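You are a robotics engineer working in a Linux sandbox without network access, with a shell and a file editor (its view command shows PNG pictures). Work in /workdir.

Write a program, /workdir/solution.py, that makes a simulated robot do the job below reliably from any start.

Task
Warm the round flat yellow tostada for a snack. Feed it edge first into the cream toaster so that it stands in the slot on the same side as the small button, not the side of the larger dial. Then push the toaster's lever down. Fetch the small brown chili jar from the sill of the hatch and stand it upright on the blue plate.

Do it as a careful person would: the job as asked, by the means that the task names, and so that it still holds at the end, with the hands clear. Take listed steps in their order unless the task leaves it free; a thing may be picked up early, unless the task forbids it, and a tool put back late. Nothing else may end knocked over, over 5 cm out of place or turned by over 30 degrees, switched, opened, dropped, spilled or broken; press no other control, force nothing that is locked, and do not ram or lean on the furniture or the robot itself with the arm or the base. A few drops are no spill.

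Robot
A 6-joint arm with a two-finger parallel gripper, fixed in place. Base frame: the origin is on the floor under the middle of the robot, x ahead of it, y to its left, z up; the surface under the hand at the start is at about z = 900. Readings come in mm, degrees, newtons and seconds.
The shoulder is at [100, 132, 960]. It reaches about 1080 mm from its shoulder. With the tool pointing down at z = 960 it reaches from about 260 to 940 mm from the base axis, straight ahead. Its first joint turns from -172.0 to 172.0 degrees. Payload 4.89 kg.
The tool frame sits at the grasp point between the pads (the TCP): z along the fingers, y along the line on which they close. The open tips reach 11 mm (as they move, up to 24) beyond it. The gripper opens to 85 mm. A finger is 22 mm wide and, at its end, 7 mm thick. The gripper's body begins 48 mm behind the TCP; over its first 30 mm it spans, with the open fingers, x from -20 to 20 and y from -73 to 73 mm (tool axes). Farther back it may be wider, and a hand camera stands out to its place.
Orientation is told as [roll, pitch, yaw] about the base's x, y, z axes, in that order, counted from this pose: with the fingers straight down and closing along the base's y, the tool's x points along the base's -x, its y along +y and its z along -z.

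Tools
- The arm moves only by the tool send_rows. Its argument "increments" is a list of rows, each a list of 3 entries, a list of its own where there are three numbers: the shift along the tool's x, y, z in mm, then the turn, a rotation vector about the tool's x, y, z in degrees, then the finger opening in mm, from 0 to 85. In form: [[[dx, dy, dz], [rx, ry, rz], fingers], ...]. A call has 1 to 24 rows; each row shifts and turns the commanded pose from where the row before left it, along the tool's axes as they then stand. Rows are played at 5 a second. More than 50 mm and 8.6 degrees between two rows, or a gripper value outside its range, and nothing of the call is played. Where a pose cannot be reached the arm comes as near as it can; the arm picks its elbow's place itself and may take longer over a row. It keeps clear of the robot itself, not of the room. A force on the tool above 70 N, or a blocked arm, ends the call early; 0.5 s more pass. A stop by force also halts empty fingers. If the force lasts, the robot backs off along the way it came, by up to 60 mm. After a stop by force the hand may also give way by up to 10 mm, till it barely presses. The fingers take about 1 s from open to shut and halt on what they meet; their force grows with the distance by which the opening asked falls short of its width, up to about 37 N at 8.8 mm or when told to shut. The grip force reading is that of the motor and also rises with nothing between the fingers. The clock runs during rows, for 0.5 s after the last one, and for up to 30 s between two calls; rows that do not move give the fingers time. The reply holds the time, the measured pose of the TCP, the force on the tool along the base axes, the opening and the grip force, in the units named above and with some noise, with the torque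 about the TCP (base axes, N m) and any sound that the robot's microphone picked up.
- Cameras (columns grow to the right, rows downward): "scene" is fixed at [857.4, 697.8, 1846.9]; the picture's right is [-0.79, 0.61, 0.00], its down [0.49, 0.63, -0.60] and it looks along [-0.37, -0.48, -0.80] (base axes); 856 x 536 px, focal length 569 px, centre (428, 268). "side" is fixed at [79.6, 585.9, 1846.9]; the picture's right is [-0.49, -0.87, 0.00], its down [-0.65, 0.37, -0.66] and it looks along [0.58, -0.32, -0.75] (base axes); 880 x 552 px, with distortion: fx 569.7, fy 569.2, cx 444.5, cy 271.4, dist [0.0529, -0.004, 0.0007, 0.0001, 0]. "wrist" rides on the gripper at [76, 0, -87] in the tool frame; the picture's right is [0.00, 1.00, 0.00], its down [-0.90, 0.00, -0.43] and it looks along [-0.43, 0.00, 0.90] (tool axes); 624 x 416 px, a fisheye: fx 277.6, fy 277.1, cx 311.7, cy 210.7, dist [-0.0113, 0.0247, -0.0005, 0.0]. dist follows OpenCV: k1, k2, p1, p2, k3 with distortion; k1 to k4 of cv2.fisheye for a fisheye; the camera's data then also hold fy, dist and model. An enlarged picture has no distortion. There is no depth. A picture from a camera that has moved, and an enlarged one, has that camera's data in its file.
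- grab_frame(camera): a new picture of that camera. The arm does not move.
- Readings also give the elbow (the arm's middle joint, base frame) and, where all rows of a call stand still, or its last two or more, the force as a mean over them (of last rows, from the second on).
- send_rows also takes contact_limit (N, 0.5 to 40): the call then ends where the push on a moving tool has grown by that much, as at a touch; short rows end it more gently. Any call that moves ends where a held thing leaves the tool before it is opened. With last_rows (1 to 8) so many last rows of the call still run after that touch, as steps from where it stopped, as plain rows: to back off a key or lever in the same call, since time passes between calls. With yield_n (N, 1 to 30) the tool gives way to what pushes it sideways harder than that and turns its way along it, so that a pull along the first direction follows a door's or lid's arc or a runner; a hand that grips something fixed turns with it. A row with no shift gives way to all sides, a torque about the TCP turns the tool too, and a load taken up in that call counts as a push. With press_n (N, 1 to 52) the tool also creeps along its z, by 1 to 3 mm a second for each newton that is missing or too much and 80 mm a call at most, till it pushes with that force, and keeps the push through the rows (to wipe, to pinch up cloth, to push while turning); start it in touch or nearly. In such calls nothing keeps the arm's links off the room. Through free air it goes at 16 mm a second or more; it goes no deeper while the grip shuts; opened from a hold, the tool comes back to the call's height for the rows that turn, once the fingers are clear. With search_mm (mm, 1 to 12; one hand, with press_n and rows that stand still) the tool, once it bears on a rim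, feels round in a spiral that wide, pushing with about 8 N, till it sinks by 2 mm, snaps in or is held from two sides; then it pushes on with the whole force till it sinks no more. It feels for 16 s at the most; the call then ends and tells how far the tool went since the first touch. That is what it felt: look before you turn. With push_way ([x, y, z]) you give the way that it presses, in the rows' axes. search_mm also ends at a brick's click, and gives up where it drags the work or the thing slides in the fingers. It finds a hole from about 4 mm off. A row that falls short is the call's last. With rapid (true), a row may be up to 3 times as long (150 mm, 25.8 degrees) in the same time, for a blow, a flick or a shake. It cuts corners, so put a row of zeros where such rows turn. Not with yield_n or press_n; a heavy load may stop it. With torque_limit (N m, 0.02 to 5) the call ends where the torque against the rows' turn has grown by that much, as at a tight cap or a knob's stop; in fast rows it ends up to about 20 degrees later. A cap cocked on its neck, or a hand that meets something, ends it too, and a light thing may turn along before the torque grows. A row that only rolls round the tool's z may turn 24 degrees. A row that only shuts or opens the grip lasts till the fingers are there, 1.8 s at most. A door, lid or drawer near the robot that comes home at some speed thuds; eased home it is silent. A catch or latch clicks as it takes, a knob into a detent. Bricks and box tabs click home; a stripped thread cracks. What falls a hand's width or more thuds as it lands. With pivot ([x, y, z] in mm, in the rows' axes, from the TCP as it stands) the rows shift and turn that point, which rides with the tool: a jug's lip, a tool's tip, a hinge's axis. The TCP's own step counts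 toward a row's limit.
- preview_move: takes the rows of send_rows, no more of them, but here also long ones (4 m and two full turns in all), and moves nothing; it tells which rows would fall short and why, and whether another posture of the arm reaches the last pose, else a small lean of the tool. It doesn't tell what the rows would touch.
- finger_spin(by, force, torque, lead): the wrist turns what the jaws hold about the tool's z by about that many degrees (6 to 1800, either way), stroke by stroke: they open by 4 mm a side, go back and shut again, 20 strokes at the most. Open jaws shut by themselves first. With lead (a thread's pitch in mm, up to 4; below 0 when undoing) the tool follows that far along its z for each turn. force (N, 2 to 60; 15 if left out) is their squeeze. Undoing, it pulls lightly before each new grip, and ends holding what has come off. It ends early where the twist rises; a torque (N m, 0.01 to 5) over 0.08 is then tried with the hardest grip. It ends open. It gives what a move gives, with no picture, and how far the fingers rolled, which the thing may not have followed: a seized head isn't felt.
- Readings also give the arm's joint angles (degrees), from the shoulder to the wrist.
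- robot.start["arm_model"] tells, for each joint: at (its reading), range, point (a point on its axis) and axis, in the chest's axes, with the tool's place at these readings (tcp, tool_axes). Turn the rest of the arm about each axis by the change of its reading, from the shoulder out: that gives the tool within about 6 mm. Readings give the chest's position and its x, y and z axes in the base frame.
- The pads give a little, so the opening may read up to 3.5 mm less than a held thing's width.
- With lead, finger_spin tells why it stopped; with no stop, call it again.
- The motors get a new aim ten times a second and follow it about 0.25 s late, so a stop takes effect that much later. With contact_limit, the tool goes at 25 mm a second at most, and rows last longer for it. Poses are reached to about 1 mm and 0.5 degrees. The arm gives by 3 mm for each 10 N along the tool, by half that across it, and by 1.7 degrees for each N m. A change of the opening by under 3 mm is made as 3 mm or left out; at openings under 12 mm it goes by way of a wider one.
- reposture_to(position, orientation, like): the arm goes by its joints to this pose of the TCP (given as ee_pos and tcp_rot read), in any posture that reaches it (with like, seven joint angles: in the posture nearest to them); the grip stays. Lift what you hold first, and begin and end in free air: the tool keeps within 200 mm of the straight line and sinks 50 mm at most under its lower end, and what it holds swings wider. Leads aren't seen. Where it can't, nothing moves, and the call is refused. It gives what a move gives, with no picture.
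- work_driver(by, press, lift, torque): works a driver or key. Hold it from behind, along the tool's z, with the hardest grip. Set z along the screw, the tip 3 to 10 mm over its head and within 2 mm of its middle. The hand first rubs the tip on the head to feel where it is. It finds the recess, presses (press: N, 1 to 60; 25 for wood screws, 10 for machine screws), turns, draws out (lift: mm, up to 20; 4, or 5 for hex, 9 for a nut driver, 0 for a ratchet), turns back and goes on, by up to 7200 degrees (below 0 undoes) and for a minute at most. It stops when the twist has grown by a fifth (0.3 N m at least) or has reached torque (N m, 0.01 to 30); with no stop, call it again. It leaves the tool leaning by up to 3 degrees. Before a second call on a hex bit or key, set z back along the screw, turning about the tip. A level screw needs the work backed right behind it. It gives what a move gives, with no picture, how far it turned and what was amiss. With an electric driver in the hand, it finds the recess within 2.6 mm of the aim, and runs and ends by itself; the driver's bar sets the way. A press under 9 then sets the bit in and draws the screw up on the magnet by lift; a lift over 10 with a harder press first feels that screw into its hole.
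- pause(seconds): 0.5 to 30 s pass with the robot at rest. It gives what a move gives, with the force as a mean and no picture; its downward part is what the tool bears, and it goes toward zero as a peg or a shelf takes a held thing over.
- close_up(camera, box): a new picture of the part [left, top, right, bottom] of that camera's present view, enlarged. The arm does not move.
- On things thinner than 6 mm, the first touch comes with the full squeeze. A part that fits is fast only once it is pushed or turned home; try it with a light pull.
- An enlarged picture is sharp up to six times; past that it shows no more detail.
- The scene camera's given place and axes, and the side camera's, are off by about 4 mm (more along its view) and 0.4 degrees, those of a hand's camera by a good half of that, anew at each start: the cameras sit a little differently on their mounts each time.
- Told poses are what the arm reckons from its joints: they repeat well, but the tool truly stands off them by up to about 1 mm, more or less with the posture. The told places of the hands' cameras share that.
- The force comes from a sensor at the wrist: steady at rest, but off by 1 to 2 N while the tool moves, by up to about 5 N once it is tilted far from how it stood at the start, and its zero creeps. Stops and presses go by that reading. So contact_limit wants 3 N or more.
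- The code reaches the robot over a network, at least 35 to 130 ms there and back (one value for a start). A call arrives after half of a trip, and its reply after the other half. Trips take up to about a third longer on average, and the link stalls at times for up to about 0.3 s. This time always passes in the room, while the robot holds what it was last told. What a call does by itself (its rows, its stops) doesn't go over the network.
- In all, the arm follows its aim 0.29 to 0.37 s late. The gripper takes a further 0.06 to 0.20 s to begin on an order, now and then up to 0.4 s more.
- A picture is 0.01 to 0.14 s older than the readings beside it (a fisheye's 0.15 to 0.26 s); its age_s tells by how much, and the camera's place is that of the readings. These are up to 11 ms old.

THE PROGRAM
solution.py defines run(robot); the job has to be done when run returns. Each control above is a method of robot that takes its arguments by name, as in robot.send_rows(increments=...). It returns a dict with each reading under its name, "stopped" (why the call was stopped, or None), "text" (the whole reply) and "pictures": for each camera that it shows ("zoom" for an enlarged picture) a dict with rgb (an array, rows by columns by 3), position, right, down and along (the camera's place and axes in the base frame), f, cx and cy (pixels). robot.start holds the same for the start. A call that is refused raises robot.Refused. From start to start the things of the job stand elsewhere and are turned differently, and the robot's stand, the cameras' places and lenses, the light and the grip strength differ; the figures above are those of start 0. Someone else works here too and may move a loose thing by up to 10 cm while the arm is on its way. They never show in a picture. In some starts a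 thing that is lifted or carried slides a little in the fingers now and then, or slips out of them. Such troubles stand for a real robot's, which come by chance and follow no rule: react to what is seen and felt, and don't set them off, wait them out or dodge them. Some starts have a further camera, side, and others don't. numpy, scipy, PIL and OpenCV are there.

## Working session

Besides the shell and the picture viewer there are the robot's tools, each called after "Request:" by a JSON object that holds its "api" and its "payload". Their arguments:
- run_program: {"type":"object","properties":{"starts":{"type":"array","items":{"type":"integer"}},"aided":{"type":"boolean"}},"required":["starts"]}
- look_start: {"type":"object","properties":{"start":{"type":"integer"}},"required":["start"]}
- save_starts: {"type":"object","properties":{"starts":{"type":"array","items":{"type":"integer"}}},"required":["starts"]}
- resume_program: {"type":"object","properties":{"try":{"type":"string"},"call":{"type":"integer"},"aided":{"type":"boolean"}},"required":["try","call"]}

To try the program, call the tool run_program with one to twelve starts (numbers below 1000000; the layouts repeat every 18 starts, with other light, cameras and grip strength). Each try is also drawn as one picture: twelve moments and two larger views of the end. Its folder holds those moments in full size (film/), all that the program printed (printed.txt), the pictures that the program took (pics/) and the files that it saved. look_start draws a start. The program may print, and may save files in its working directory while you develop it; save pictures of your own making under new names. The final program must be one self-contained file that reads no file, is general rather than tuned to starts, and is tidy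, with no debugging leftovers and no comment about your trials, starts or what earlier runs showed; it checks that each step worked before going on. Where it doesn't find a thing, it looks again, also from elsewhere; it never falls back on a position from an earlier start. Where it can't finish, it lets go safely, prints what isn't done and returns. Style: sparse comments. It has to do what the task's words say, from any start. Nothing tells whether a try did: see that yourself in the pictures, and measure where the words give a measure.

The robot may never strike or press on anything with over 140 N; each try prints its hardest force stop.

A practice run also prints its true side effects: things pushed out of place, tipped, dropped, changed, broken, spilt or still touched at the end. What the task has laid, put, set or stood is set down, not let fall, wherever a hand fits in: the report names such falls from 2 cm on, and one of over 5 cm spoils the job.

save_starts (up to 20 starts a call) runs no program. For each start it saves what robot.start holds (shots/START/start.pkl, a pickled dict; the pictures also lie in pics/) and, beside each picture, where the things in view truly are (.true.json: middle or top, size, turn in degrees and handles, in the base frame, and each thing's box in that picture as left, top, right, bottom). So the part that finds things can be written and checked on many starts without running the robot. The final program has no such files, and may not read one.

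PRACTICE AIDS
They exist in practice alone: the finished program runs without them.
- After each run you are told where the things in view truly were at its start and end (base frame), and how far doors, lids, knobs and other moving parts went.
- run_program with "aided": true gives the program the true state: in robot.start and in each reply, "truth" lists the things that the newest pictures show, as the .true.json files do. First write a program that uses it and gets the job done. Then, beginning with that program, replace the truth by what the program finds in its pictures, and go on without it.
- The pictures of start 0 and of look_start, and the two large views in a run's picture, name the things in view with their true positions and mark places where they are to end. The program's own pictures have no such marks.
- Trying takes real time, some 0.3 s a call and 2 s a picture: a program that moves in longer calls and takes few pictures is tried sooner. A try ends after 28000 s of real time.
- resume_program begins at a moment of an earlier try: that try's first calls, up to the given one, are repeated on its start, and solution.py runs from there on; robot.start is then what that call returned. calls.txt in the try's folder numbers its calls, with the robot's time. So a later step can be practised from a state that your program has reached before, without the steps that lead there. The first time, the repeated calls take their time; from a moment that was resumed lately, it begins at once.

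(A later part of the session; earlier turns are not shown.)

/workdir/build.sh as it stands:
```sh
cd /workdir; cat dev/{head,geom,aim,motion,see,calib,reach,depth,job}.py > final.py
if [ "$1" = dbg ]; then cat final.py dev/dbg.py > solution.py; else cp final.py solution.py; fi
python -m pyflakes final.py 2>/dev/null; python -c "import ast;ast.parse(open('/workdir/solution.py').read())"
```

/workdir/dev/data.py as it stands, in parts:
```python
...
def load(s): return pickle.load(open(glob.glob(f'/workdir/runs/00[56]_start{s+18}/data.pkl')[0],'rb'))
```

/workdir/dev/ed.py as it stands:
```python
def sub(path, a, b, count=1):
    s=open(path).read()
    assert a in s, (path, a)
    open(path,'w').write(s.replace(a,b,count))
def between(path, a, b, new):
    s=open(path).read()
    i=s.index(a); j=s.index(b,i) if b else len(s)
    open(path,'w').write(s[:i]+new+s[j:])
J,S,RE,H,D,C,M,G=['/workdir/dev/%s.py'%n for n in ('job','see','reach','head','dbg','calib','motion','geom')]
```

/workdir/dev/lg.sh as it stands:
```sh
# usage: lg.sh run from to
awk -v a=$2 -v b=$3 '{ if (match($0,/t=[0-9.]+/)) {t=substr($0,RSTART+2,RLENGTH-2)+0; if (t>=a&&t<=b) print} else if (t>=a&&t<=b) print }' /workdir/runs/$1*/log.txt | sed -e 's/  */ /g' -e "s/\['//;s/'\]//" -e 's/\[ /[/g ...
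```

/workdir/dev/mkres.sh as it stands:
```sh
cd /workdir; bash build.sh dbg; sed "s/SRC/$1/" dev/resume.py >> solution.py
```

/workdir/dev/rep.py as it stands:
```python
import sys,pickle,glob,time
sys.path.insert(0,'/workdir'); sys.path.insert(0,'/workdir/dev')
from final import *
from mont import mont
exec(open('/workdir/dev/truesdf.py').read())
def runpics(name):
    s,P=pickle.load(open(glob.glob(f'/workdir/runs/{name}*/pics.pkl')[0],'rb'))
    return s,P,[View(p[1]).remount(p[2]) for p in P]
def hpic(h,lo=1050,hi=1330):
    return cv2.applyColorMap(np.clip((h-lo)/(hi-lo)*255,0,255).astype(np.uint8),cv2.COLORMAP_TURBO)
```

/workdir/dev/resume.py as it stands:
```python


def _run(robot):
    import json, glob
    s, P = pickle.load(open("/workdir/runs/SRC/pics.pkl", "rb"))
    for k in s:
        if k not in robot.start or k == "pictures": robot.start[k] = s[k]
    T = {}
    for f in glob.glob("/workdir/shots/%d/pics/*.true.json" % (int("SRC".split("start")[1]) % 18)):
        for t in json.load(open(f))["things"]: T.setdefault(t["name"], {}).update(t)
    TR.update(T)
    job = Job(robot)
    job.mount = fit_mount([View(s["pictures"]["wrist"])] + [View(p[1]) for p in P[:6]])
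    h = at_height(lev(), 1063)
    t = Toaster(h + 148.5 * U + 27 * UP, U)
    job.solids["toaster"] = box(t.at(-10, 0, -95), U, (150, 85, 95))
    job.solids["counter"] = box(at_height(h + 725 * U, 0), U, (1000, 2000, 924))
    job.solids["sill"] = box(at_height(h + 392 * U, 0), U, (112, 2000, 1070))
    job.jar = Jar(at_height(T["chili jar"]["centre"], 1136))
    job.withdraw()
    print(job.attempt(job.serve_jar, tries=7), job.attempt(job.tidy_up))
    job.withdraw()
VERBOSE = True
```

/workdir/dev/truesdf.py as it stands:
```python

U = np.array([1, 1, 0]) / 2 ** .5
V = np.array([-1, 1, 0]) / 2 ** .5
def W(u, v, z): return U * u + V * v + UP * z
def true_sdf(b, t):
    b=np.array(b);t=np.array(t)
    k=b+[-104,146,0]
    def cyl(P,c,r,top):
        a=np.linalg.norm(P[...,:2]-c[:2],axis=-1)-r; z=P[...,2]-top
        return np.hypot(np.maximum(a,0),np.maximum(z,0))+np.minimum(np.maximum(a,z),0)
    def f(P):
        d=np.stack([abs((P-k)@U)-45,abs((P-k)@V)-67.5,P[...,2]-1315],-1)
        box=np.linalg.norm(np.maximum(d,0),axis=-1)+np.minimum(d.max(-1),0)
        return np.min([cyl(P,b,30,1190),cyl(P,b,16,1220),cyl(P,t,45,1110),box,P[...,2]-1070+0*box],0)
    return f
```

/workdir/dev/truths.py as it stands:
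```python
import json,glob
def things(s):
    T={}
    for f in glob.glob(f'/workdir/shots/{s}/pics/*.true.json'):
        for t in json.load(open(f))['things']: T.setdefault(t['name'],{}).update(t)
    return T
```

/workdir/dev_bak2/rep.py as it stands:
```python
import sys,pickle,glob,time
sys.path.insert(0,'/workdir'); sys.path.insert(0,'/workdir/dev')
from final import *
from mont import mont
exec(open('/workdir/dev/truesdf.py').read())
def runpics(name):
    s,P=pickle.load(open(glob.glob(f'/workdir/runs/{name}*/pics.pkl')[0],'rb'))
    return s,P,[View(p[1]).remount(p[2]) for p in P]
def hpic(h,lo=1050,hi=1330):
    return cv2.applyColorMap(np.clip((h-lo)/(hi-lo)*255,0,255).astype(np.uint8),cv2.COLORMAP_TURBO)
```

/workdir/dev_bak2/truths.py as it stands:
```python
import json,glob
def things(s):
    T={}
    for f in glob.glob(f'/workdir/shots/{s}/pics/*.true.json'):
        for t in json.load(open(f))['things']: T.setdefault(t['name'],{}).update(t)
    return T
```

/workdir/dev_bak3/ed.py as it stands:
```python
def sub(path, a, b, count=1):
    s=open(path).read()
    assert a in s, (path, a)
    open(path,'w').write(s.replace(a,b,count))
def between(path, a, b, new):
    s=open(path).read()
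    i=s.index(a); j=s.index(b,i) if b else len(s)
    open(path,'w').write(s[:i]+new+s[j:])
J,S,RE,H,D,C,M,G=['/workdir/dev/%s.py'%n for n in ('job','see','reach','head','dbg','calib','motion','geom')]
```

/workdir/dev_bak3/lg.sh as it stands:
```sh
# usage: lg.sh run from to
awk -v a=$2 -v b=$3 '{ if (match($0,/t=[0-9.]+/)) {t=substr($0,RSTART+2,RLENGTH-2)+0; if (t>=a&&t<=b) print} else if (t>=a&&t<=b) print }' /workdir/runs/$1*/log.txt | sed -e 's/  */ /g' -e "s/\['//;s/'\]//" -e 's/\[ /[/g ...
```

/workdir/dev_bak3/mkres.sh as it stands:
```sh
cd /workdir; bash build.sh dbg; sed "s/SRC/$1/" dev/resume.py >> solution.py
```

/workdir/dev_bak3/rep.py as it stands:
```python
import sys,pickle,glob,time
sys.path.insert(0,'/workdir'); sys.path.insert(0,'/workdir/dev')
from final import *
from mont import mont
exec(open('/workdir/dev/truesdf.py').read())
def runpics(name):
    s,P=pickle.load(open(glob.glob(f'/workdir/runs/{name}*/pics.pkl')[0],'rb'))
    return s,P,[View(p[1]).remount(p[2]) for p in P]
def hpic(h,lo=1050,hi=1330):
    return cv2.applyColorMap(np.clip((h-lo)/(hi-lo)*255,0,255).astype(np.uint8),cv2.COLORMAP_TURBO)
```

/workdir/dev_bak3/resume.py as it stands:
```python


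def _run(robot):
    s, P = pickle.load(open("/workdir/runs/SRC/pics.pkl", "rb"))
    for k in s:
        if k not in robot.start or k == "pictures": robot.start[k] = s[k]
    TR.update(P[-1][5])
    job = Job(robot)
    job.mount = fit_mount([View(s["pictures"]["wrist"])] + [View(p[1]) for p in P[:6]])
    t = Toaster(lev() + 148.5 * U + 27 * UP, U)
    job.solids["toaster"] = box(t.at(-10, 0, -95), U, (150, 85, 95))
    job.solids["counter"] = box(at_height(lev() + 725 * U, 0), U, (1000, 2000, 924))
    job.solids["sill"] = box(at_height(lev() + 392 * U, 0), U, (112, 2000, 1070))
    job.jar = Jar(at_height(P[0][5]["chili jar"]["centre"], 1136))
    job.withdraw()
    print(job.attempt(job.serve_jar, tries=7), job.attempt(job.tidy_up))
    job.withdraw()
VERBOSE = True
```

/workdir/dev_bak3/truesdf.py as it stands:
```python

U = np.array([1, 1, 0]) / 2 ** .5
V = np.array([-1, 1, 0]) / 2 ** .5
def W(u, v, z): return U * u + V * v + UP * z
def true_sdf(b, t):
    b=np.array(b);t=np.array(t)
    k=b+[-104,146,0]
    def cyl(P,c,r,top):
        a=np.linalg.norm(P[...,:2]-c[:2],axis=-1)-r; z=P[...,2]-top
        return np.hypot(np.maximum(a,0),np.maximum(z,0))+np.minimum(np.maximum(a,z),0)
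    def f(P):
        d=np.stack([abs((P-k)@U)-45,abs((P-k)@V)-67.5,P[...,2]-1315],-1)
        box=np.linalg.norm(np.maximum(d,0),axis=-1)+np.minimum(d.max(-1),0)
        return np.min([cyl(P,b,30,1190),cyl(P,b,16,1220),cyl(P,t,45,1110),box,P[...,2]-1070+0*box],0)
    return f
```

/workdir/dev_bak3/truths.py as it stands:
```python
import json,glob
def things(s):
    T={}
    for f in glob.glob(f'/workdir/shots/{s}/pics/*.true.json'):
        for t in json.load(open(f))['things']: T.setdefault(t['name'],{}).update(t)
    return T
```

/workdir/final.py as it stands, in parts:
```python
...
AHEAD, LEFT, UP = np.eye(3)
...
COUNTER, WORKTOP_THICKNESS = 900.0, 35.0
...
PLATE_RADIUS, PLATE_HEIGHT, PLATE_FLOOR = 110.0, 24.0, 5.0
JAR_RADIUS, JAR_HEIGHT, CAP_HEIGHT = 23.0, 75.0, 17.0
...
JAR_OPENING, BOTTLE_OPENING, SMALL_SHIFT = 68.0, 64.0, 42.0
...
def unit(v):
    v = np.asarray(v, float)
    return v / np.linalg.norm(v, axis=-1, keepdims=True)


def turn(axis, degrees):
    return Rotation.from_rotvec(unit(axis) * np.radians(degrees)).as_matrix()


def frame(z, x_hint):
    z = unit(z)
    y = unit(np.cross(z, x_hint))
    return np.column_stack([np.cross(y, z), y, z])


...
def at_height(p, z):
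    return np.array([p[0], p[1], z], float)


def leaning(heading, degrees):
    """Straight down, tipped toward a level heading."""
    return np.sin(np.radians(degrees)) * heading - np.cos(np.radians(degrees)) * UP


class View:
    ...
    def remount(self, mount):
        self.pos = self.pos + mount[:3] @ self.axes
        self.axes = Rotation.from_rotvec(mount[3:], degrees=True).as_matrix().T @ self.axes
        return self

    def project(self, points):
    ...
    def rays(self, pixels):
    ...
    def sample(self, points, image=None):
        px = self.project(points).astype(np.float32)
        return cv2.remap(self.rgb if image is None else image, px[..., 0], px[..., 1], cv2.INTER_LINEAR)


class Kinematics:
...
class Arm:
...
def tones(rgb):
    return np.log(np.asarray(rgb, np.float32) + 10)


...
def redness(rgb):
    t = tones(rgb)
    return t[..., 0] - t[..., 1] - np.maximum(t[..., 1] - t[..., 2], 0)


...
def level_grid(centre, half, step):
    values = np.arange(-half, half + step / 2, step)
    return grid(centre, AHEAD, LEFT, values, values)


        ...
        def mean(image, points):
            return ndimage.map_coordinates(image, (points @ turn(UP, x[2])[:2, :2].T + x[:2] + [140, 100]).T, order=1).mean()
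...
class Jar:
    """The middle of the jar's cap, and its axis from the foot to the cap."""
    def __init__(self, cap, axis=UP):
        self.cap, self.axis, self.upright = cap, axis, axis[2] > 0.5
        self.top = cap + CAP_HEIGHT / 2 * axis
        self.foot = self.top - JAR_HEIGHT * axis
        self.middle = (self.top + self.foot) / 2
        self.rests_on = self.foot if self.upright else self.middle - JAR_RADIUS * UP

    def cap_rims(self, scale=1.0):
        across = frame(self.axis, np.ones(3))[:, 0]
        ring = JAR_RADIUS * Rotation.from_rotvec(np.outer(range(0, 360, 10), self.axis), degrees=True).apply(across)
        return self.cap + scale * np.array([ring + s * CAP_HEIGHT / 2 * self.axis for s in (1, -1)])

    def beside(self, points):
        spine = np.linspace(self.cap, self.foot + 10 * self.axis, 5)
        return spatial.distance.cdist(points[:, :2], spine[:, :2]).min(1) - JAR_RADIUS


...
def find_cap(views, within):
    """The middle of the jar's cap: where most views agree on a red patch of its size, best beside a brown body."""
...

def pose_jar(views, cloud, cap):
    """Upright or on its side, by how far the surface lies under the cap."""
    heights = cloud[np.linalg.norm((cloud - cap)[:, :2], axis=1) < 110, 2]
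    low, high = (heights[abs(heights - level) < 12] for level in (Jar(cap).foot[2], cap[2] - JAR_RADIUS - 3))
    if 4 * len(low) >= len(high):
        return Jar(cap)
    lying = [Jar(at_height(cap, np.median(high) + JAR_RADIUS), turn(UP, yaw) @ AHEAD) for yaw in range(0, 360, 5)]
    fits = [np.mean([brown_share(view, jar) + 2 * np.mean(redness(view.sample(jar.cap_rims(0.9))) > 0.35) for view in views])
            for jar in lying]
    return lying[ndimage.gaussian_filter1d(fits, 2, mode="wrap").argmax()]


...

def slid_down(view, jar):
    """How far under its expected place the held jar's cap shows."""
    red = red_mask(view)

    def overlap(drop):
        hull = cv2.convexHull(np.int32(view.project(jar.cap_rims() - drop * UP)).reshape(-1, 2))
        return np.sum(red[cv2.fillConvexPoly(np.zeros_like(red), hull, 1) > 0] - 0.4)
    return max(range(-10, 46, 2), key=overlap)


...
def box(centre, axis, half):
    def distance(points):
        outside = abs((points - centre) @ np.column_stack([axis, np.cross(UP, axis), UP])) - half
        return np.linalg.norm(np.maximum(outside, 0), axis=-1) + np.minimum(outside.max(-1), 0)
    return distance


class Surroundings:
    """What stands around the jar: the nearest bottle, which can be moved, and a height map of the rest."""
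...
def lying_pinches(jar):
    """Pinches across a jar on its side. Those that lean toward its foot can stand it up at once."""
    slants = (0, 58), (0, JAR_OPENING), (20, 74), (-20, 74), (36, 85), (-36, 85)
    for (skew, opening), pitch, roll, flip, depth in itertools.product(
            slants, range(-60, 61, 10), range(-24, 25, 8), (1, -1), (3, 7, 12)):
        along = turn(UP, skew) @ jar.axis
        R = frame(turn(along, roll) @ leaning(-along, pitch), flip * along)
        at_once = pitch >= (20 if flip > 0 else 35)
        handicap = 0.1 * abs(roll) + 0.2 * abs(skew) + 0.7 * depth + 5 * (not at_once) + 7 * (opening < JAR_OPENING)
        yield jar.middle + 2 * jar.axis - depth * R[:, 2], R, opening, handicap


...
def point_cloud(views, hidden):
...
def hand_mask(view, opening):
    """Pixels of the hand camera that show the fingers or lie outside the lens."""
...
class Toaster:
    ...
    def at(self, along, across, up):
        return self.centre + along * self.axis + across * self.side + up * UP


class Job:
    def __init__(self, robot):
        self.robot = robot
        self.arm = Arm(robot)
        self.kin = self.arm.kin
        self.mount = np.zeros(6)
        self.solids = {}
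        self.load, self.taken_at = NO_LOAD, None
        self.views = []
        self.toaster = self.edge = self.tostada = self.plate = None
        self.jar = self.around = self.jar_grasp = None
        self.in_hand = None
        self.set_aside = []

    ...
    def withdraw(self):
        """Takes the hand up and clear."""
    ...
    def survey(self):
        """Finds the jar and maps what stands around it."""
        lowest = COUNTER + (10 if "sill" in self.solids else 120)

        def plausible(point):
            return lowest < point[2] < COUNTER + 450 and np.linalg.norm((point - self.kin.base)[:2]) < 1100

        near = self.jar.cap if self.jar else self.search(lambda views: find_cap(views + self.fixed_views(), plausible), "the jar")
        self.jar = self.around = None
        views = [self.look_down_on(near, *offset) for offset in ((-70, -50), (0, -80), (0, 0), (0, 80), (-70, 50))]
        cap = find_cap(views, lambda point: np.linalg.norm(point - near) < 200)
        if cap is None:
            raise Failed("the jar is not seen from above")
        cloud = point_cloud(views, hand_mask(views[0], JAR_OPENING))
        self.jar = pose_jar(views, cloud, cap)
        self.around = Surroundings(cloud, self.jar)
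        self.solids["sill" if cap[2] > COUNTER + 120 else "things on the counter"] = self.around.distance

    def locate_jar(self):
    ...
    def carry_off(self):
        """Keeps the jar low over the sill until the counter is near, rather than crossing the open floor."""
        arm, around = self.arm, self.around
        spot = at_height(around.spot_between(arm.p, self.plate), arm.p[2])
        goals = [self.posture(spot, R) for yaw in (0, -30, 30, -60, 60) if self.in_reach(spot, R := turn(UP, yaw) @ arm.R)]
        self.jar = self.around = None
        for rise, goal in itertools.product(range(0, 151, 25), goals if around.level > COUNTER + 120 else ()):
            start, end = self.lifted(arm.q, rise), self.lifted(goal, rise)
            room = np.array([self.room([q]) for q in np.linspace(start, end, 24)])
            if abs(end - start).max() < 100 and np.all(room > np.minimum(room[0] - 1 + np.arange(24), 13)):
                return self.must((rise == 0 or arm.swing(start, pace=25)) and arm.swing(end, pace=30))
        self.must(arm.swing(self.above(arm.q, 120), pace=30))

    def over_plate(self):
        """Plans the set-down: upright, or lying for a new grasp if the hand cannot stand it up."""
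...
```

View /workdir/runs/022_start74/film.png

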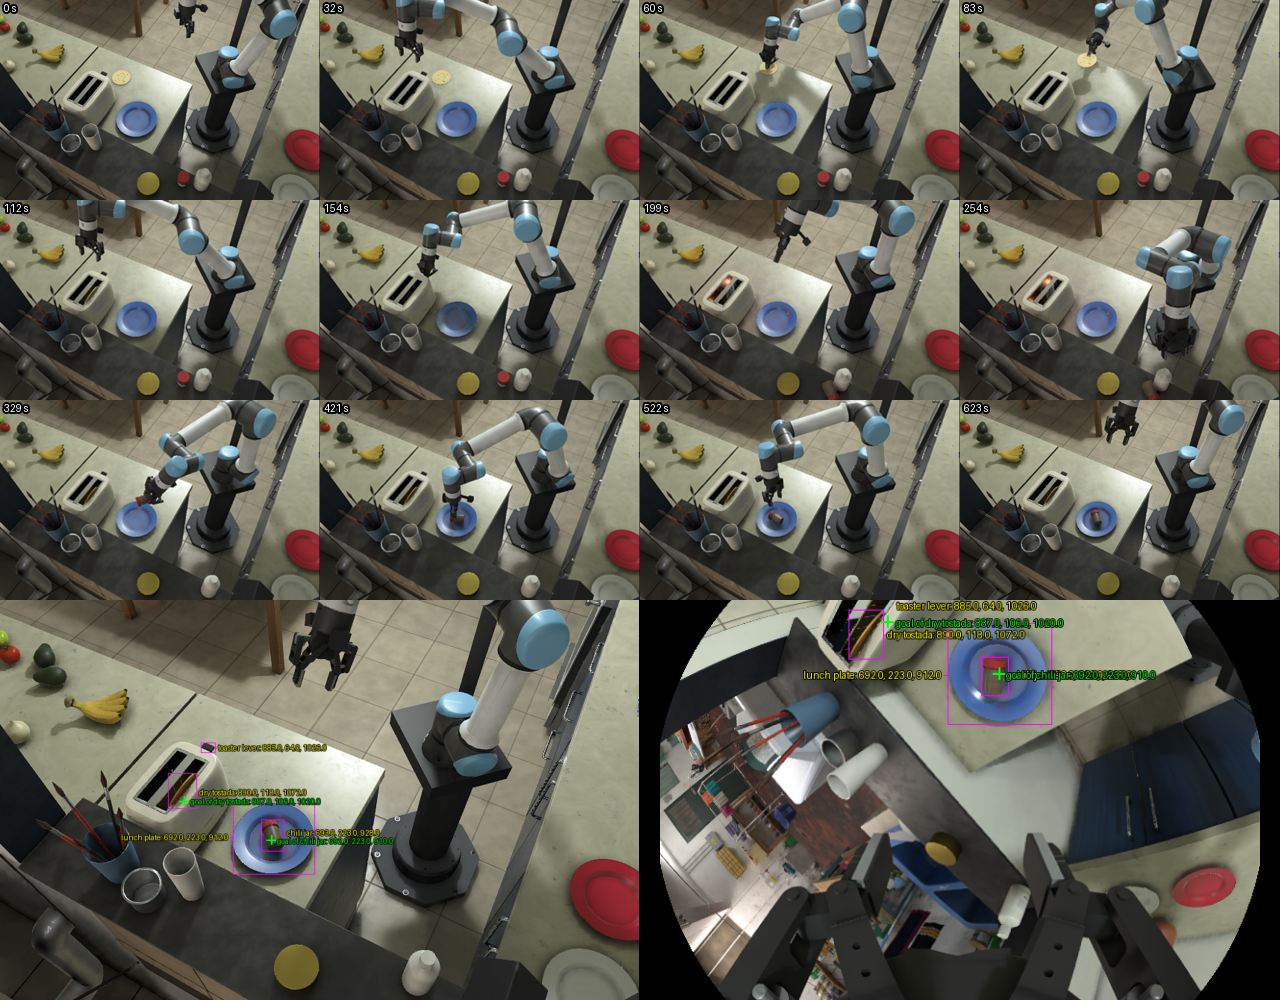

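```bash
cd /workdir && cat > /tmp/t1.py <<'E'
exec(open('/workdir/dev/rep.py').read())
from truths import things
class R_: 
    def __init__(s,st): s.start=st
for lay in (2,4,7,10,17):
    s=pickle.load(open(f'/workdir/shots/{lay}/start.pkl','rb')); T=things(lay)
    j=Job(R_(s)); j.plate=at_height(T['lunch plate']['centre'],924); h=at_height(T['toaster lever']['handles'][0],1063)
    t=Toaster(h + 148.5 * U + 27 * UP, U)
    j.solids["toaster"] = box(t.at(-10, 0, -95), U, (150, 85, 95))
    j.solids["counter"] = box(at_height(h + 725 * U, 0), U, (1000, 2000, 924))
    j.solids["sill"] = box(at_height(h + 392 * U, 0), U, (112, 2000, 1070))
    print('layout',lay,j.plate)
    for flip in (1,-1):
      for depth in (3,12):
        row=[]
        for pitch in range(10,61,10):
            jar=Jar(at_height(j.plate,928),AHEAD)
            R = frame(leaning(-jar.axis, pitch), flip * jar.axis); p=jar.middle+2*jar.axis-depth*R[:,2]
            j.in_hand=jar,p,R
            q,R2,u=j.over_plate()
            row.append('%d:%s'%(pitch,'UP' if (R2@R.T@jar.axis)[2]>0.9 else '--'))
        print(flip,depth,*row)
E
python3 /tmp/t1.py; bash dev/lg.sh 022_start74 450 492 | cut -c1-170 | grep -v "^ survey"
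```

```text
layout 2 [692. 223. 924.]
1 3 10:-- 20:-- 30:UP 40:UP 50:UP 60:UP
1 12 10:-- 20:-- 30:UP 40:UP 50:UP 60:UP
-1 3 10:-- 20:-- 30:-- 40:UP 50:UP 60:UP
-1 12 10:-- 20:-- 30:-- 40:UP 50:UP 60:UP
layout 4 [556. 114. 924.]
1 3 10:-- 20:-- 30:UP 40:UP 50:UP 60:UP
1 12 10:-- 20:-- 30:UP 40:UP 50:UP 60:UP
-1 3 10:-- 20:-- 30:-- 40:UP 50:UP 60:UP
-1 12 10:-- 20:-- 30:-- 40:UP 50:UP 60:UP
layout 7 [599. 286. 924.]
1 3 10:-- 20:-- 30:UP 40:UP 50:UP 60:UP
1 12 10:-- 20:-- 30:UP 40:UP 50:UP 60:UP
-1 3 10:-- 20:-- 30:-- 40:UP 50:UP 60:UP
-1 12 10:-- 20:-- 30:-- 40:UP 50:UP 60:UP
layout 10 [466. 125. 924.]
1 3 10:-- 20:-- 30:UP 40:UP 50:UP 60:UP
1 12 10:-- 20:-- 30:UP 40:UP 50:UP 60:UP
-1 3 10:-- 20:-- 30:-- 40:UP 50:UP 60:UP
-1 12 10:-- 20:-- 30:-- 40:UP 50:UP 60:UP
layout 17 [621. 187. 924.]
1 3 10:-- 20:-- 30:UP 40:UP 50:UP 60:UP
1 12 10:-- 20:-- 30:UP 40:UP 50:UP 60:UP
-1 3 10:-- 20:-- 30:-- 40:UP 50:UP 60:UP
-1 12 10:-- 20:-- 30:-- 40:UP 50:UP 60:UP
 pick_jar t=458.8 p=[682.3 225.7 1091.9] F=[0.1 -0.5 -0.7] gap=68.4/0 [688 225 927]/89 
 pick_jar t=460.7 p=[695.3 224.4 987.6] F=[1.2 -0.5 -0.2] gap=68.4/0 [688 225 927]/89 
 pick_jar t=461.6 p=[695 224.4 987.7] F=[0.5 -0.5 -0.2] gap=68.4/0 [688 225 927]/89 
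 pick_jar t=464.9 p=[695.3 225.2 939.2] F=[1 -0.3 -0.4] gap=68.4/0 [688 225 927]/89 
 pick_jar t=467.1 p=[695.1 225.6 939.6] F=[-0.3 1 2.2] gap=41.9/37 [690 229 927]/89 
 pick_jar t=469.8 p=[695.5 225.5 1004.2] F=[1.5 0.2 -1.9] gap=41.9/37 [690 229 992]/89 
 pick_jar t=470.7 p=[695.6 225.4 1004.4] F=[1.6 -0.3 -2.2] gap=41.9/37 [690 229 992]/89 
pick_jar@471 41.9 h-7 l20
 carry_off t=472.8 p=[677.9 223.8 1117.7] F=[0.1 -0.1 -1.7] gap=41.9/37 [675 227 1105]/81 
carry_off@473 (86.3 263.0 42.0)
 place_jar t=474.7 p=[727.8 175.8 1154.4] F=[0.7 0 -1.9] gap=41.9/37 [724 181 1142]/89 
 place_jar t=475.6 p=[727.8 176 1154.8] F=[0.7 -0.3 -1.4] gap=41.9/37 [724 181 1142]/89 
 place_jar t=478.2 p=[699.1 217.5 979.5] F=[0.2 -0.6 -1.2] gap=41.9/37 [695 223 967]/89 
 place_jar t=479.1 p=[699.3 217.3 979.7] F=[0 -0.8 -1.2] gap=41.9/37 [695 222 967]/89 
 place_jar t=483.3 p=[699.9 217.5 939.9] F=[0.6 -0.4 0 ] gap=41.9/36 stopped in row 17: the force on the tool changed by[695 224 927]/89 
 place_jar t=484.8 p=[699.9 217.5 939.9] F=[0.1 -0.5 0.2] gap=68.0/0 [695 224 927]/89 
 place_jar t=486.7 p=[706.2 209.4 1018.4] F=[0.6 0 -0.9] gap=68.0/0 [695 224 927]/89 
 place_jar t=488.4 p=[691.7 208.3 1106.8] F=[0.1 -0.6 -1.7] gap=68.0/0 [695 224 927]/89 
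 place_jar t=489.9 p=[728.2 176.3 1154.8] F=[1.1 0.3 -0.6] gap=68.0/0 [695 224 927]/89 
place_jar@490 (2.8 -1.4 15.0)
 [] t=490.8 p=[728.3 176.2 1155 ] F=[1.1 0.4 -0.7] gap=68.0/0 [695 224 927]/89 
```

```bash
cd /workdir && cat > /tmp/t2.py <<'E'
exec(open('/workdir/dev/rep.py').read())
s,P,W=runpics('022_start74')
idx=[i for i,p in enumerate(P) if p[0][-1:]==['survey']]
print(idx)
ims=[]
for g in range(0,25,5):
    ii=idx[g:g+5]; views=[W[i] for i in ii]; tr=P[ii[0]][5]['chili jar']; c=np.array(tr['centre'],float)
    cap=find_cap(views,lambda p:np.linalg.norm(p-c)<200)
    cloud=point_cloud(views,hand_mask(views[0],JAR_OPENING))
    h=cloud[np.linalg.norm((cloud-cap)[:,:2],axis=1)<110,2]
    jar=pose_jar(views,cloud,cap)
    print(c,cap.round(),jar.upright,jar.axis.round(2),np.histogram(h,np.arange(c[2]-23-42,c[2]+30,4))[0])
    H=np.zeros((100,100)); ij=np.round((cloud-cap)[:,:2]/4+50).astype(int); ok=(ij>=0).all(1)&(ij<100).all(1)
    np.maximum.at(H,tuple(ij[ok].T),cloud[ok,2])
    px=views[2].project(c).astype(int)
    ims.append(np.vstack([cv2.resize(np.pad(views[2].rgb,((100,100),(100,100),(0,0)))[px[1]:px[1]+200,px[0]:px[0]+200,::-1],(300,300)),cv2.resize(hpic(H,c[2]-50,c[2]+50),(300,300),interpolation=cv2.INTER_NEAREST)]))
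cv2.imwrite('/tmp/a.png',np.hstack(ims))
E
python3 /tmp/t2.py
```

```text
[2, 3, 4, 5, 6, 7, 8, 9, 10, 11, 13, 14, 15, 16, 17, 23, 24, 25, 26, 27, 34, 35, 36, 37, 38, 44, 45, 46, 47, 48, 54, 55, 56, 57, 58]
[ 582.  712. 1093.] [ 583.  740. 1111.] True [0. 0. 1.] [  27   42   19   30   36  171  115  168  796 1523 1259  829  439  139
   55   77  138  275  355  375  229   99  105]
[ 582.  712. 1093.] [ 585.  743. 1104.] False [-0.26  0.97  0.  ] [  34   15    3   20   25   99   59  323  876  839 1306  978  400  281
  184  142  119  141  341  345  225  161   69]
[ 584.  715. 1092.] [ 580.  741. 1107.] False [-0.17  0.98  0.  ] [   8    3    0   13   53   35  173 1071  814 1116  995  893  457  294
  317  355  388  421  953  986  561  304  106]
[704. 225. 928.] [738. 227. 931.] False [1. 0. 0.] [   6    0    6   12   54   36   51  471  935 1917 1888 1324 1055 1243
 1120  818  647  628  570  548  128   70   13]
[688. 225. 927.] [717. 212. 935.] False [ 0.87 -0.5   0.  ] [   1    3   15    3   29   72   62  310  497 1059 1317 1365 1173 1524
 1261 1079  610  504  558  616  397  268   41]
```

View /tmp/a.png

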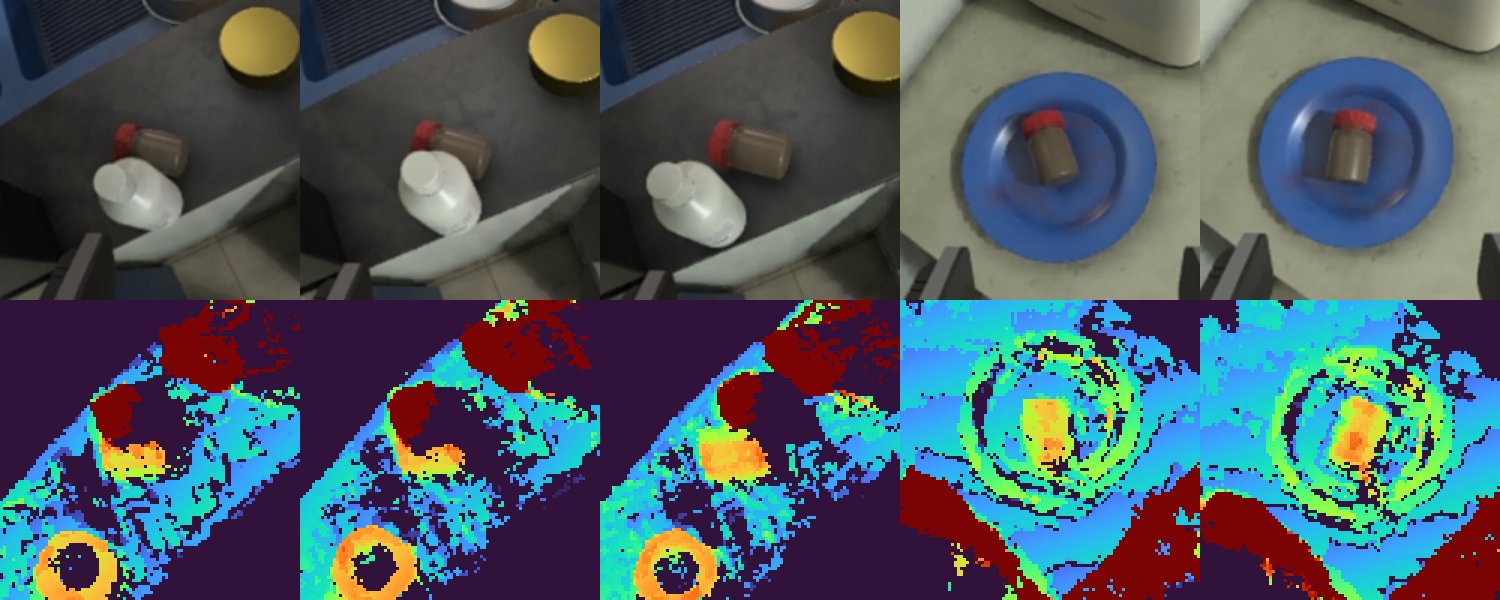

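```bash
cd /workdir && cat > /tmp/e1.py <<'E'
exec(open('/workdir/dev/ed.py').read())
between(S,"    def cap_rims(self, scale=1.0):","    def beside(",'''    def rims(self, *ends):
        across = frame(self.axis, np.ones(3))[:, 0]
        ring = JAR_RADIUS * Rotation.from_rotvec(np.outer(range(0, 360, 10), self.axis), degrees=True).apply(across)
        return np.vstack([end + ring for end in ends])

    def cap_rims(self):
        return self.rims(self.top, self.top - CAP_HEIGHT * self.axis)

''')
between(S,"def pose_jar(","def slid_down(",'''def shades(view):
    """Pictures, scaled from 0 to 1, of what is red and of what is red or brown."""
    rgb = cv2.GaussianBlur(view.rgb, (0, 0), 1.0)
    return np.clip((redness(rgb) - 0.1) / 0.7, 0, 1), np.clip((tones(rgb)[..., 0] - tones(rgb)[..., 1]) / 0.3, 0, 1)


def contrast(view, shade, points, shifts):
    """How well the outline of these points parts a shade inside from its lack outside, at each shift."""
    hull = cv2.convexHull(np.float32(view.project(points)))[:, 0]
    hull = np.vstack([hull, hull[:1]])
    run = np.cumsum(np.linalg.norm(np.diff(hull, axis=0, prepend=hull[:1]), axis=1))
    pixels = np.column_stack([np.interp(np.arange(40) / 40 * run[-1], run, column) for column in hull.T])
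    distance = np.linalg.norm(points.mean(0) - view.pos)
    rim = view.pos + distance * view.rays(pixels)
    along = unit(np.roll(rim, -1, 0) - np.roll(rim, 1, 0))
    step = np.cross(along, unit(rim - view.pos)) * (1.2 + distance / 200)
    inside, outside = (view.sample(rim + way * step + shifts[:, None], shade) for way in (-1, 1))
    return np.tanh(1.75 * (inside - outside)).mean(1)


def offsets(half, step, heights=(0,)):
    return np.vstack([level_grid(z * UP, half, step).reshape(-1, 3) for z in heights])


def fit_lying(views, cap):
    """The jar on its side, by the outlines of its cap and of its whole body."""
    pictures = [(view, *shades(view)) for view in views]
    jar = Jar(cap, AHEAD)
    for yaws, shifts in ((range(0, 360, 10), offsets(18, 3)), (range(-10, 11, 2), offsets(4, 1))):
        jars = [Jar(jar.cap, turn(UP, yaw) @ jar.axis) for yaw in yaws]
        scores = np.array([sum(contrast(view, red, jar.cap_rims(), shifts) + contrast(view, warm, jar.rims(jar.top, jar.foot), shifts)
                               for view, red, warm in pictures) for jar in jars])
        k, shift = np.unravel_index(scores.argmax(), scores.shape)
        jar = Jar(jar.cap + shifts[shift], jars[k].axis)
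    return jar


def jar_near(view, jar, within):
    """The jar in one picture, if it is within that distance of its place and at the same height."""
    red, seen = shades(view)[0], jar
    for shifts in (offsets(within + 6, 2 + within / 70, (-4, 0, 4)), offsets(6, 1, range(-6, 7, 2))):
        scores = contrast(view, red, seen.cap_rims(), shifts) - (shifts[:, 2] / 25) ** 2
        seen = Jar(seen.cap + at_height(shifts[scores.argmax()], 0), jar.axis)
    return seen if scores.max() > (0.55 if jar.upright else 0.4) and np.linalg.norm(seen.cap - jar.cap) < within else None


''')
sub(S,"cv2.convexHull(np.int32(view.project(jar.cap_rims() - drop * UP)).reshape(-1, 2))","cv2.convexHull(np.int32(view.project(jar.cap_rims() - drop * UP)))")
E
cp -r dev dev_bak4 2>/dev/null; cp final.py /tmp/final_old.py; python3 /tmp/e1.py; bash build.sh dbg
cat > /tmp/t3.py <<'E'
exec(open('/workdir/dev/rep.py').read())
ims=[]
for run in ('022_start74','015_start39','021_start74'):
  s,P,W=runpics(run)
  idx=[i for i,p in enumerate(P) if p[0][-1:]==['survey']]
  for g in range(0,len(idx)-4,5):
    ii=idx[g:g+5]; views=[W[i] for i in ii]; tr=P[ii[0]][5].get('chili jar',{'centre':[582,712,1093],'tilt':89 if g else 0}); c=np.array(tr['centre'],float)
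    if tr.get('tilt',0)<45: continue
    cap=find_cap(views,lambda p:np.linalg.norm(p-c)<200)
    if cap is None: print(run,g,'none'); continue
    t=time.time(); jar=fit_lying(views,at_height(cap,c[2])); t=time.time()-t
    print(run,g,c,'cap dz %.0f'%(cap[2]-c[2]),(jar.middle-c).round(1),'yaw %.0f'%np.degrees(np.arctan2(jar.axis[1],jar.axis[0])),tr.get('turn'),'%.1fs'%t)
    v=views[2]; im=cv2.resize(v.rgb[...,::-1],None,fx=3,fy=3,interpolation=cv2.INTER_CUBIC)
    for pts in (jar.cap_rims(),jar.rims(jar.top,jar.foot)): cv2.polylines(im,[cv2.convexHull(np.int32(v.project(pts)*3+1))],True,(0,255,0),1)
    px=(v.project(c)*3).astype(int); ims.append(np.pad(im,((125,125),(125,125),(0,0)))[px[1]:px[1]+250,px[0]:px[0]+250])
ims=ims[:12]; ims+=[ims[0]*0]*(12-len(ims))
cv2.imwrite('/tmp/a.png',np.vstack([np.hstack(ims[:6]),np.hstack(ims[6:])]))
E
python3 /tmp/t3.py
```

```text
022_start74 0 [ 582.  712. 1093.] cap dz 18 [3.4 1.9 0. ] yaw 94 None 0.4s
022_start74 5 [ 582.  712. 1093.] cap dz 11 [3.1 2.3 0. ] yaw 94 None 0.4s
022_start74 10 [ 584.  715. 1092.] cap dz 15 [2.5 2.2 0. ] yaw 96 None 0.4s
022_start74 15 [704. 225. 928.] cap dz 3 [5.1 0.  0. ] yaw 4 None 0.4s
022_start74 20 [688. 225. 927.] cap dz 8 [ 4.2 -0.8  0. ] yaw -22 None 0.4s
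022_start74 25 [695. 224. 927.] cap dz 8 [ 2.8 -1.5  0. ] yaw -52 None 0.4s
022_start74 30 [694. 223. 927.] cap dz 7 [ 2.8 -0.8  0. ] yaw -72 None 0.4s
015_start39 0 [ 563.  723. 1093.] cap dz 17 [0.1 1.3 0. ] yaw -78 None 0.4s
015_start39 5 [ 604.  743. 1093.] cap dz -1 [-0.4  1.9  0. ] yaw -88 None 0.4s
015_start39 10 [ 606.  765. 1093.] cap dz -0 [-1.7  0.5  0. ] yaw -72 None 0.4s
015_start39 15 [626. 207. 927.] cap dz 1 [-0.3  2.1  0. ] yaw -132 None 0.4s
021_start74 5 [ 582.  712. 1093.] cap dz 15 [2.6 2.1 0. ] yaw 94 None 0.4s
021_start74 10 [ 582.  712. 1093.] cap dz 11 [3.  1.9 0. ] yaw 92 None 0.4s
021_start74 15 [ 582.  712. 1093.] cap dz 15 [2.1 2.3 0. ] yaw 92 None 0.4s
021_start74 20 [ 582.  712. 1093.] cap dz 13 [2.8 1.8 0. ] yaw 94 None 0.4s
021_start74 25 [ 582.  712. 1093.] cap dz 7 [2.9 1.6 0. ] yaw 92 None 0.4s
021_start74 30 [ 582.  712. 1093.] cap dz 13 [3.5 2.2 0. ] yaw 94 None 0.4s
021_start74 35 [ 582.  712. 1093.] cap dz 15 [2.  1.8 0. ] yaw 92 None 0.4s
```

View /tmp/a.png

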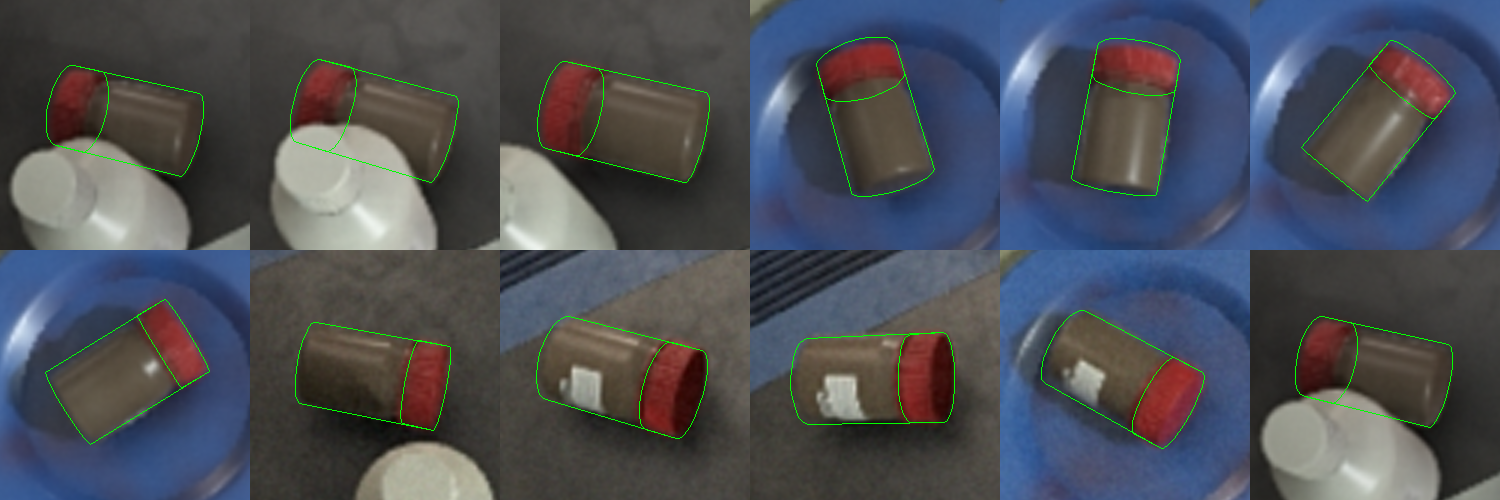

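```bash
cd /workdir && cat > /tmp/e2.py <<'E'
exec(open('/workdir/dev/ed.py').read())
sub(J,'''        cloud = point_cloud(views, hand_mask(views[0], JAR_OPENING))
        self.jar = pose_jar(views, cloud, cap)
        self.around = Surroundings(cloud, self.jar)
        self.solids["sill" if cap[2] > COUNTER + 120 else "things on the counter"] = self.around.distance
''','''        self.jar = self.pose_jar(views, cap)
        self.around = Surroundings(point_cloud(views, hand_mask(views[0], JAR_OPENING)), self.jar)
        self.solids["sill" if self.jar.on_sill else "things on the counter"] = self.around.distance
        if self.jar.on_sill and self.sill_level is None:
            self.sill_level = self.around.level

    def pose_jar(self, views, cap):
        """The jar is upright unless its cap is too low over a known surface for that."""
        on_plate = self.plate is not None and np.linalg.norm((cap - self.plate)[:2]) < PLATE_RADIUS - 20
        for level in (self.sill_level, COUNTER + PLATE_FLOOR * on_plate):
            if level is not None and 0 < cap[2] - level < 54:
                return fit_lying(views, at_height(cap, level + JAR_RADIUS))
        return Jar(cap)
''')
sub(J,"self.jar = self.around = self.jar_grasp = None\n        self.in_hand","self.jar = self.around = self.jar_grasp = self.sill_level = None\n        self.in_hand")
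sub(S,"        self.rests_on = self.foot if self.upright else self.middle - JAR_RADIUS * UP\n","        self.rests_on = self.foot if self.upright else self.middle - JAR_RADIUS * UP\n        self.on_sill = self.rests_on[2] > COUNTER + 90\n")
sub(J,"goals if around.level > COUNTER + 120 else ()","goals if self.in_hand[0].on_sill else ()")
sub(RE,'''        at_once = pitch >= (20 if flip > 0 else 35)
        handicap = 0.1 * abs(roll) + 0.2 * abs(skew) + 0.7 * depth + 5 * (not at_once) + 7 * (opening < JAR_OPENING)
''','''        detour = 0 if pitch >= (30 if flip > 0 else 40) else 5 if jar.on_sill else 20
        handicap = 0.1 * abs(roll) + 0.2 * abs(skew) + 0.7 * depth + detour + 7 * (opening < JAR_OPENING)
''')
sub('/workdir/dev/resume.py',"    job.withdraw()\n    print","    job.sill_level = 1070.5\n    job.withdraw()\n    print")
E
python3 /tmp/e2.py; bash dev/mkres.sh 021_start74
```

```text
(no output)
```

Request:
{"api": "resume_program", "payload": {"try": "021_start74", "call": 102, "aided": true}}

```text
start 74: the program ran to its end; ended at 375 s after 102 calls; force stops 0; side effects: none; picture: runs/023_start74/film.png
truly, at the start (base frame, mm): dry tostada middle [709.0, -93.0, 902.0], turned 58.0 degrees; left toaster slot top [887.0, 106.0, 1020.0], turned 45.0 degrees; toaster lever middle [885.0, 64.0, 1026.0], slid to -0.0 (shut 0.0, open 76.0); chili jar middle [598.0, 663.0, 1107.0], turned 140.0 degrees; lunch plate middle [692.0, 223.0, 912.0], turned -72.0 degrees
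truly, at the end (base frame, mm): dry tostada middle [890.0, 118.0, 1072.0], turned -23.0 degrees; left toaster slot top [887.0, 106.0, 1020.0], turned 45.0 degrees; toaster lever middle [885.0, 64.0, 1026.0], slid to -0.0 (shut 0.0, open 76.0); chili jar middle [691.0, 224.0, 942.0], turned 84.0 degrees; lunch plate middle [692.0, 223.0, 912.0], turned -72.0 degrees
truly, parts that move: toaster lever slides from 0 (shut) to 76 (open) mm: -0 at the start, -0 to 75.4 on the way, -0 at the end; toaster cancel button slides from 0 (shut) to 2 (open) mm: -0 at the start, -0 to -0 on the way, -0 at the end; toaster browning dial turns from 0 (shut) to 250 (open) degrees: 100 at the start, 100 to 100 on the way, 100 at the end; top baking drawer slides from 0 (shut) to 400 (open) mm: 0 at the start, 0 to 0 on the way, 0 at the end; top school drawer slides from 0 (shut) to 400 (open) mm: 0 at the start, 0 to 0 on the way, 0 at the end
survey@218 (3.5 -0.5 0.5) lying [-0.07  1.    0.  ]; move_bottle@248 [-19.  33.   0.]; make_room@248 room 16; sd -10/3 pick_jar@265 43.2 h-6 l50; carry_off@268 (389.6 378.3 91.0); place_jar@290 (8.5 7.1 16.0); survey@316 (2.4 -0.1 0.0) lying [0. 1. 0.]; make_room@316 room 26; sd 2/1 pick_jar@349 41.9 h-6 l30; carry_off@351 (89.1 260.2 46.0); place_jar@369 (0.0 1.4 30.0); tidy_up@370 ; None None
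```

```bash
cd /workdir && bash dev/mkres.sh 021_start69
```

```text
(no output)
```

Request:
{"api": "resume_program", "payload": {"try": "021_start69", "call": 114, "aided": true}}

```text
start 69: the program ran to its end; ended at 303 s after 49 calls; force stops 0; side effects: none; picture: runs/024_start69/film.png
truly, at the start (base frame, mm): dry tostada middle [713.0, -179.0, 902.0], turned 31.0 degrees; toaster lever middle [849.0, 29.0, 1026.0], slid to -0.0 (shut 0.0, open 76.0); chili jar middle [502.0, 684.0, 1107.0], turned 47.0 degrees; lunch plate middle [590.0, 155.0, 912.0], turned 40.0 degrees
truly, at the end (base frame, mm): dry tostada middle [840.0, 76.0, 1076.0], turned 35.0 degrees; toaster lever middle [849.0, 29.0, 1026.0], slid to -0.0 (shut 0.0, open 76.0); chili jar middle [591.0, 150.0, 942.0], turned 54.0 degrees; lunch plate middle [590.0, 155.0, 912.0], turned 40.0 degrees
truly, parts that move: toaster lever slides from 0 (shut) to 76 (open) mm: -0 at the start, -0 to 76 on the way, -0 at the end; toaster browning dial turns from 0 (shut) to 250 (open) degrees: 100 at the start, 100 to 100 on the way, 100 at the end; top school drawer slides from 0 (shut) to 400 (open) mm: 0 at the start, 0 to 0 on the way, 0 at the end; top baking drawer slides from 0 (shut) to 400 (open) mm: 0 at the start, 0 to 0 on the way, 0 at the end; toaster cancel button slides from 0 (shut) to 2 (open) mm: -0 at the start, -0 to -0 on the way, -0 at the end
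survey@245 (0.6 1.2 -1.0); make_room@245 room 13; sd 2/-2 pick_jar@276 44.5 h20 l25; carry_off@281 (342.9 432.0 303.0); [i jar slid [ 7.  1. 11.] +13s dz50] place_jar@299 (-2.8 -4.2 30.0); tidy_up@300 ; None None
```

```bash
cd /workdir && bash build.sh dbg && cat > /tmp/t4.py <<'E'
exec(open('/workdir/dev/rep.py').read())
from truths import things
import os
from multiprocessing import Pool
def one(d):
    name=os.path.basename(d)
    if not os.path.exists(d+'/pics.pkl'): return None
    s,P=pickle.load(open(d+'/pics.pkl','rb'))
    if not P or P[0][0][:1]!=['look_round']: return None
    W=[View(p[1]).remount(P[6][2]) for p in P[:6]]+[View(s['pictures']['wrist']).remount(P[6][2])]
    F=[View(p) for k,p in s['pictures'].items() if k!='wrist']
    c=np.array(things(int(name.split('start')[1])%18)['chili jar']['centre'],float)+29*UP
    base=Kinematics(s).base
    pl=lambda point: COUNTER+120 < point[2] < COUNTER + 450 and np.linalg.norm((point - base)[:2]) < 1100
    pl2=lambda point: COUNTER+10 < point[2] < COUNTER + 450 and np.linalg.norm((point - base)[:2]) < 1100
    out=[]
    for vs,p in ((W+F,pl),(W+F,pl2),(F,pl)):
        x=find_cap(vs,p); out.append(-1 if x is None else round(np.linalg.norm(x-c)))
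    return name,len(F),out
with Pool(4) as p: R=[r for r in p.map(one,sorted(glob.glob('/workdir/runs/01[2-9]*')+glob.glob('/workdir/runs/02[01]*'))) if r]
print(len(R),'max',max(r[2][0] for r in R),max(r[2][1] for r in R))
print([r for r in R if not(0<=r[2][0]<25 and 0<=r[2][1]<25)])
print([(r[0],r[2][2]) for r in R if r[2][2]>30])
E
time python3 /tmp/t4.py; nproc
```

```text
44 max 37 37
[('013_start7', 2, [37, 37, -1])]
[]
2
real	0m5.800s
user	0m8.066s
sys	0m1.795s
```

```bash
cd /workdir && cat > /tmp/t5.py <<'E'
exec(open('/workdir/dev/rep.py').read())
import os, importlib.util
sp=importlib.util.spec_from_file_location('old','/tmp/final_old.py'); old=importlib.util.module_from_spec(sp); sp.loader.exec_module(old)
def score(view,jar,within):
    red, seen = shades(view)[0], jar
    for shifts in (offsets(within + 6, 2 + within / 70, (-4, 0, 4)), offsets(6, 1, range(-6, 7, 2))):
        scores = contrast(view, red, seen.cap_rims(), shifts) - (shifts[:, 2] / 25) ** 2
        seen = Jar(seen.cap + at_height(shifts[scores.argmax()], 0), jar.axis)
    return scores.max(), np.linalg.norm(seen.cap-jar.cap)
rows={}
for d in sorted(glob.glob('/workdir/runs/01[4-9]*')+glob.glob('/workdir/runs/02[0234]*')):
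    if not os.path.exists(d+'/pics.pkl'): continue
    s,P=pickle.load(open(d+'/pics.pkl','rb'))
    for i,p in enumerate(P):
        tr=p[5].get('chili jar')
        if not tr or tr.get('tilt',0)>5: continue
        c=np.array(tr['centre'],float); v=View(p[1]).remount(p[2]); jar=Jar(c+29*UP)
        kind=None
        if p[0][-1:]==['pick_jar'] and 35<p[3][2]-c[2]<110 and abs(c[2]-1107)<2: kind='hover'
        elif p[0]==[] and abs(c[2]-942)<2: kind='plate'
        elif p[0][-1:]==['survey'] and i%5==0: kind='above'
        if kind:
            sc,e=score(v,jar,14); 
            neg=score(v,Jar(jar.cap+[40,-30,0]),14)[0]
            rows.setdefault(kind,[]).append((sc,e,old.jar_near(v,old.Jar(jar.cap),14) is not None,neg))
for k,r in rows.items():
    r=np.array(r); print(k,len(r),'score min/med',r[:,0].min().round(2),np.median(r[:,0]).round(2),'err max',r[:,1].max().round(1),'old ok',r[:,2].mean(),'neg max',r[:,3].max().round(2))
# lying
for run in ('022_start74','023_start74','015_start39'):
    s,P,W=runpics(run); jar=None
    for i,p in enumerate(P):
        if p[0][-1:]==['survey'] and P[i-1][0][-1:]!=['survey'] or (p[0][-1:]==['survey'] and i>=5 and all(x[0][-1:]==['survey'] for x in P[i-5:i]) and False):
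            k=i
            while k+5<len(P) and P[k+5][0][-1:]==['survey']: k+=5
            tr=P[k][5]['chili jar']; c=np.array(tr['centre'],float); jar=None
            if tr['tilt']>45:
                cap=find_cap(W[k:k+5],lambda x:np.linalg.norm(x-c)<200); jar=fit_lying(W[k:k+5],at_height(cap,c[2]))
        elif p[0][-1:]==['pick_jar'] and jar is not None:
            print(run,i,np.round(score(W[i],jar,14),2)); jar=None
E
time python3 /tmp/t5.py
```

```text
hover 48 score min/med 0.82 0.91 err max 8.0 old ok 1.0 neg max 0.29
plate 24 score min/med 0.89 0.93 err max 4.8 old ok 1.0 neg max 0.2
above 25 score min/med 0.87 0.91 err max 3.6 old ok 1.0 neg max 0.43
022_start74 12 [0.57 5.8 ]
022_start74 18 [0.54 3.61]
022_start74 28 [0.57 8.04]
022_start74 39 [0.86 3.49]
022_start74 49 [0.94 2.6 ]
022_start74 59 [0.94 1.22]
023_start74 7 [0.61 3.86]
023_start74 17 [0.88 1.98]
015_start39 5 [0.58 2.44]
015_start39 11 [0.6  1.02]
015_start39 17 [0.6  1.72]
015_start39 28 [0.85 1.41]
real	0m12.687s
user	0m12.271s
sys	0m0.544s
```

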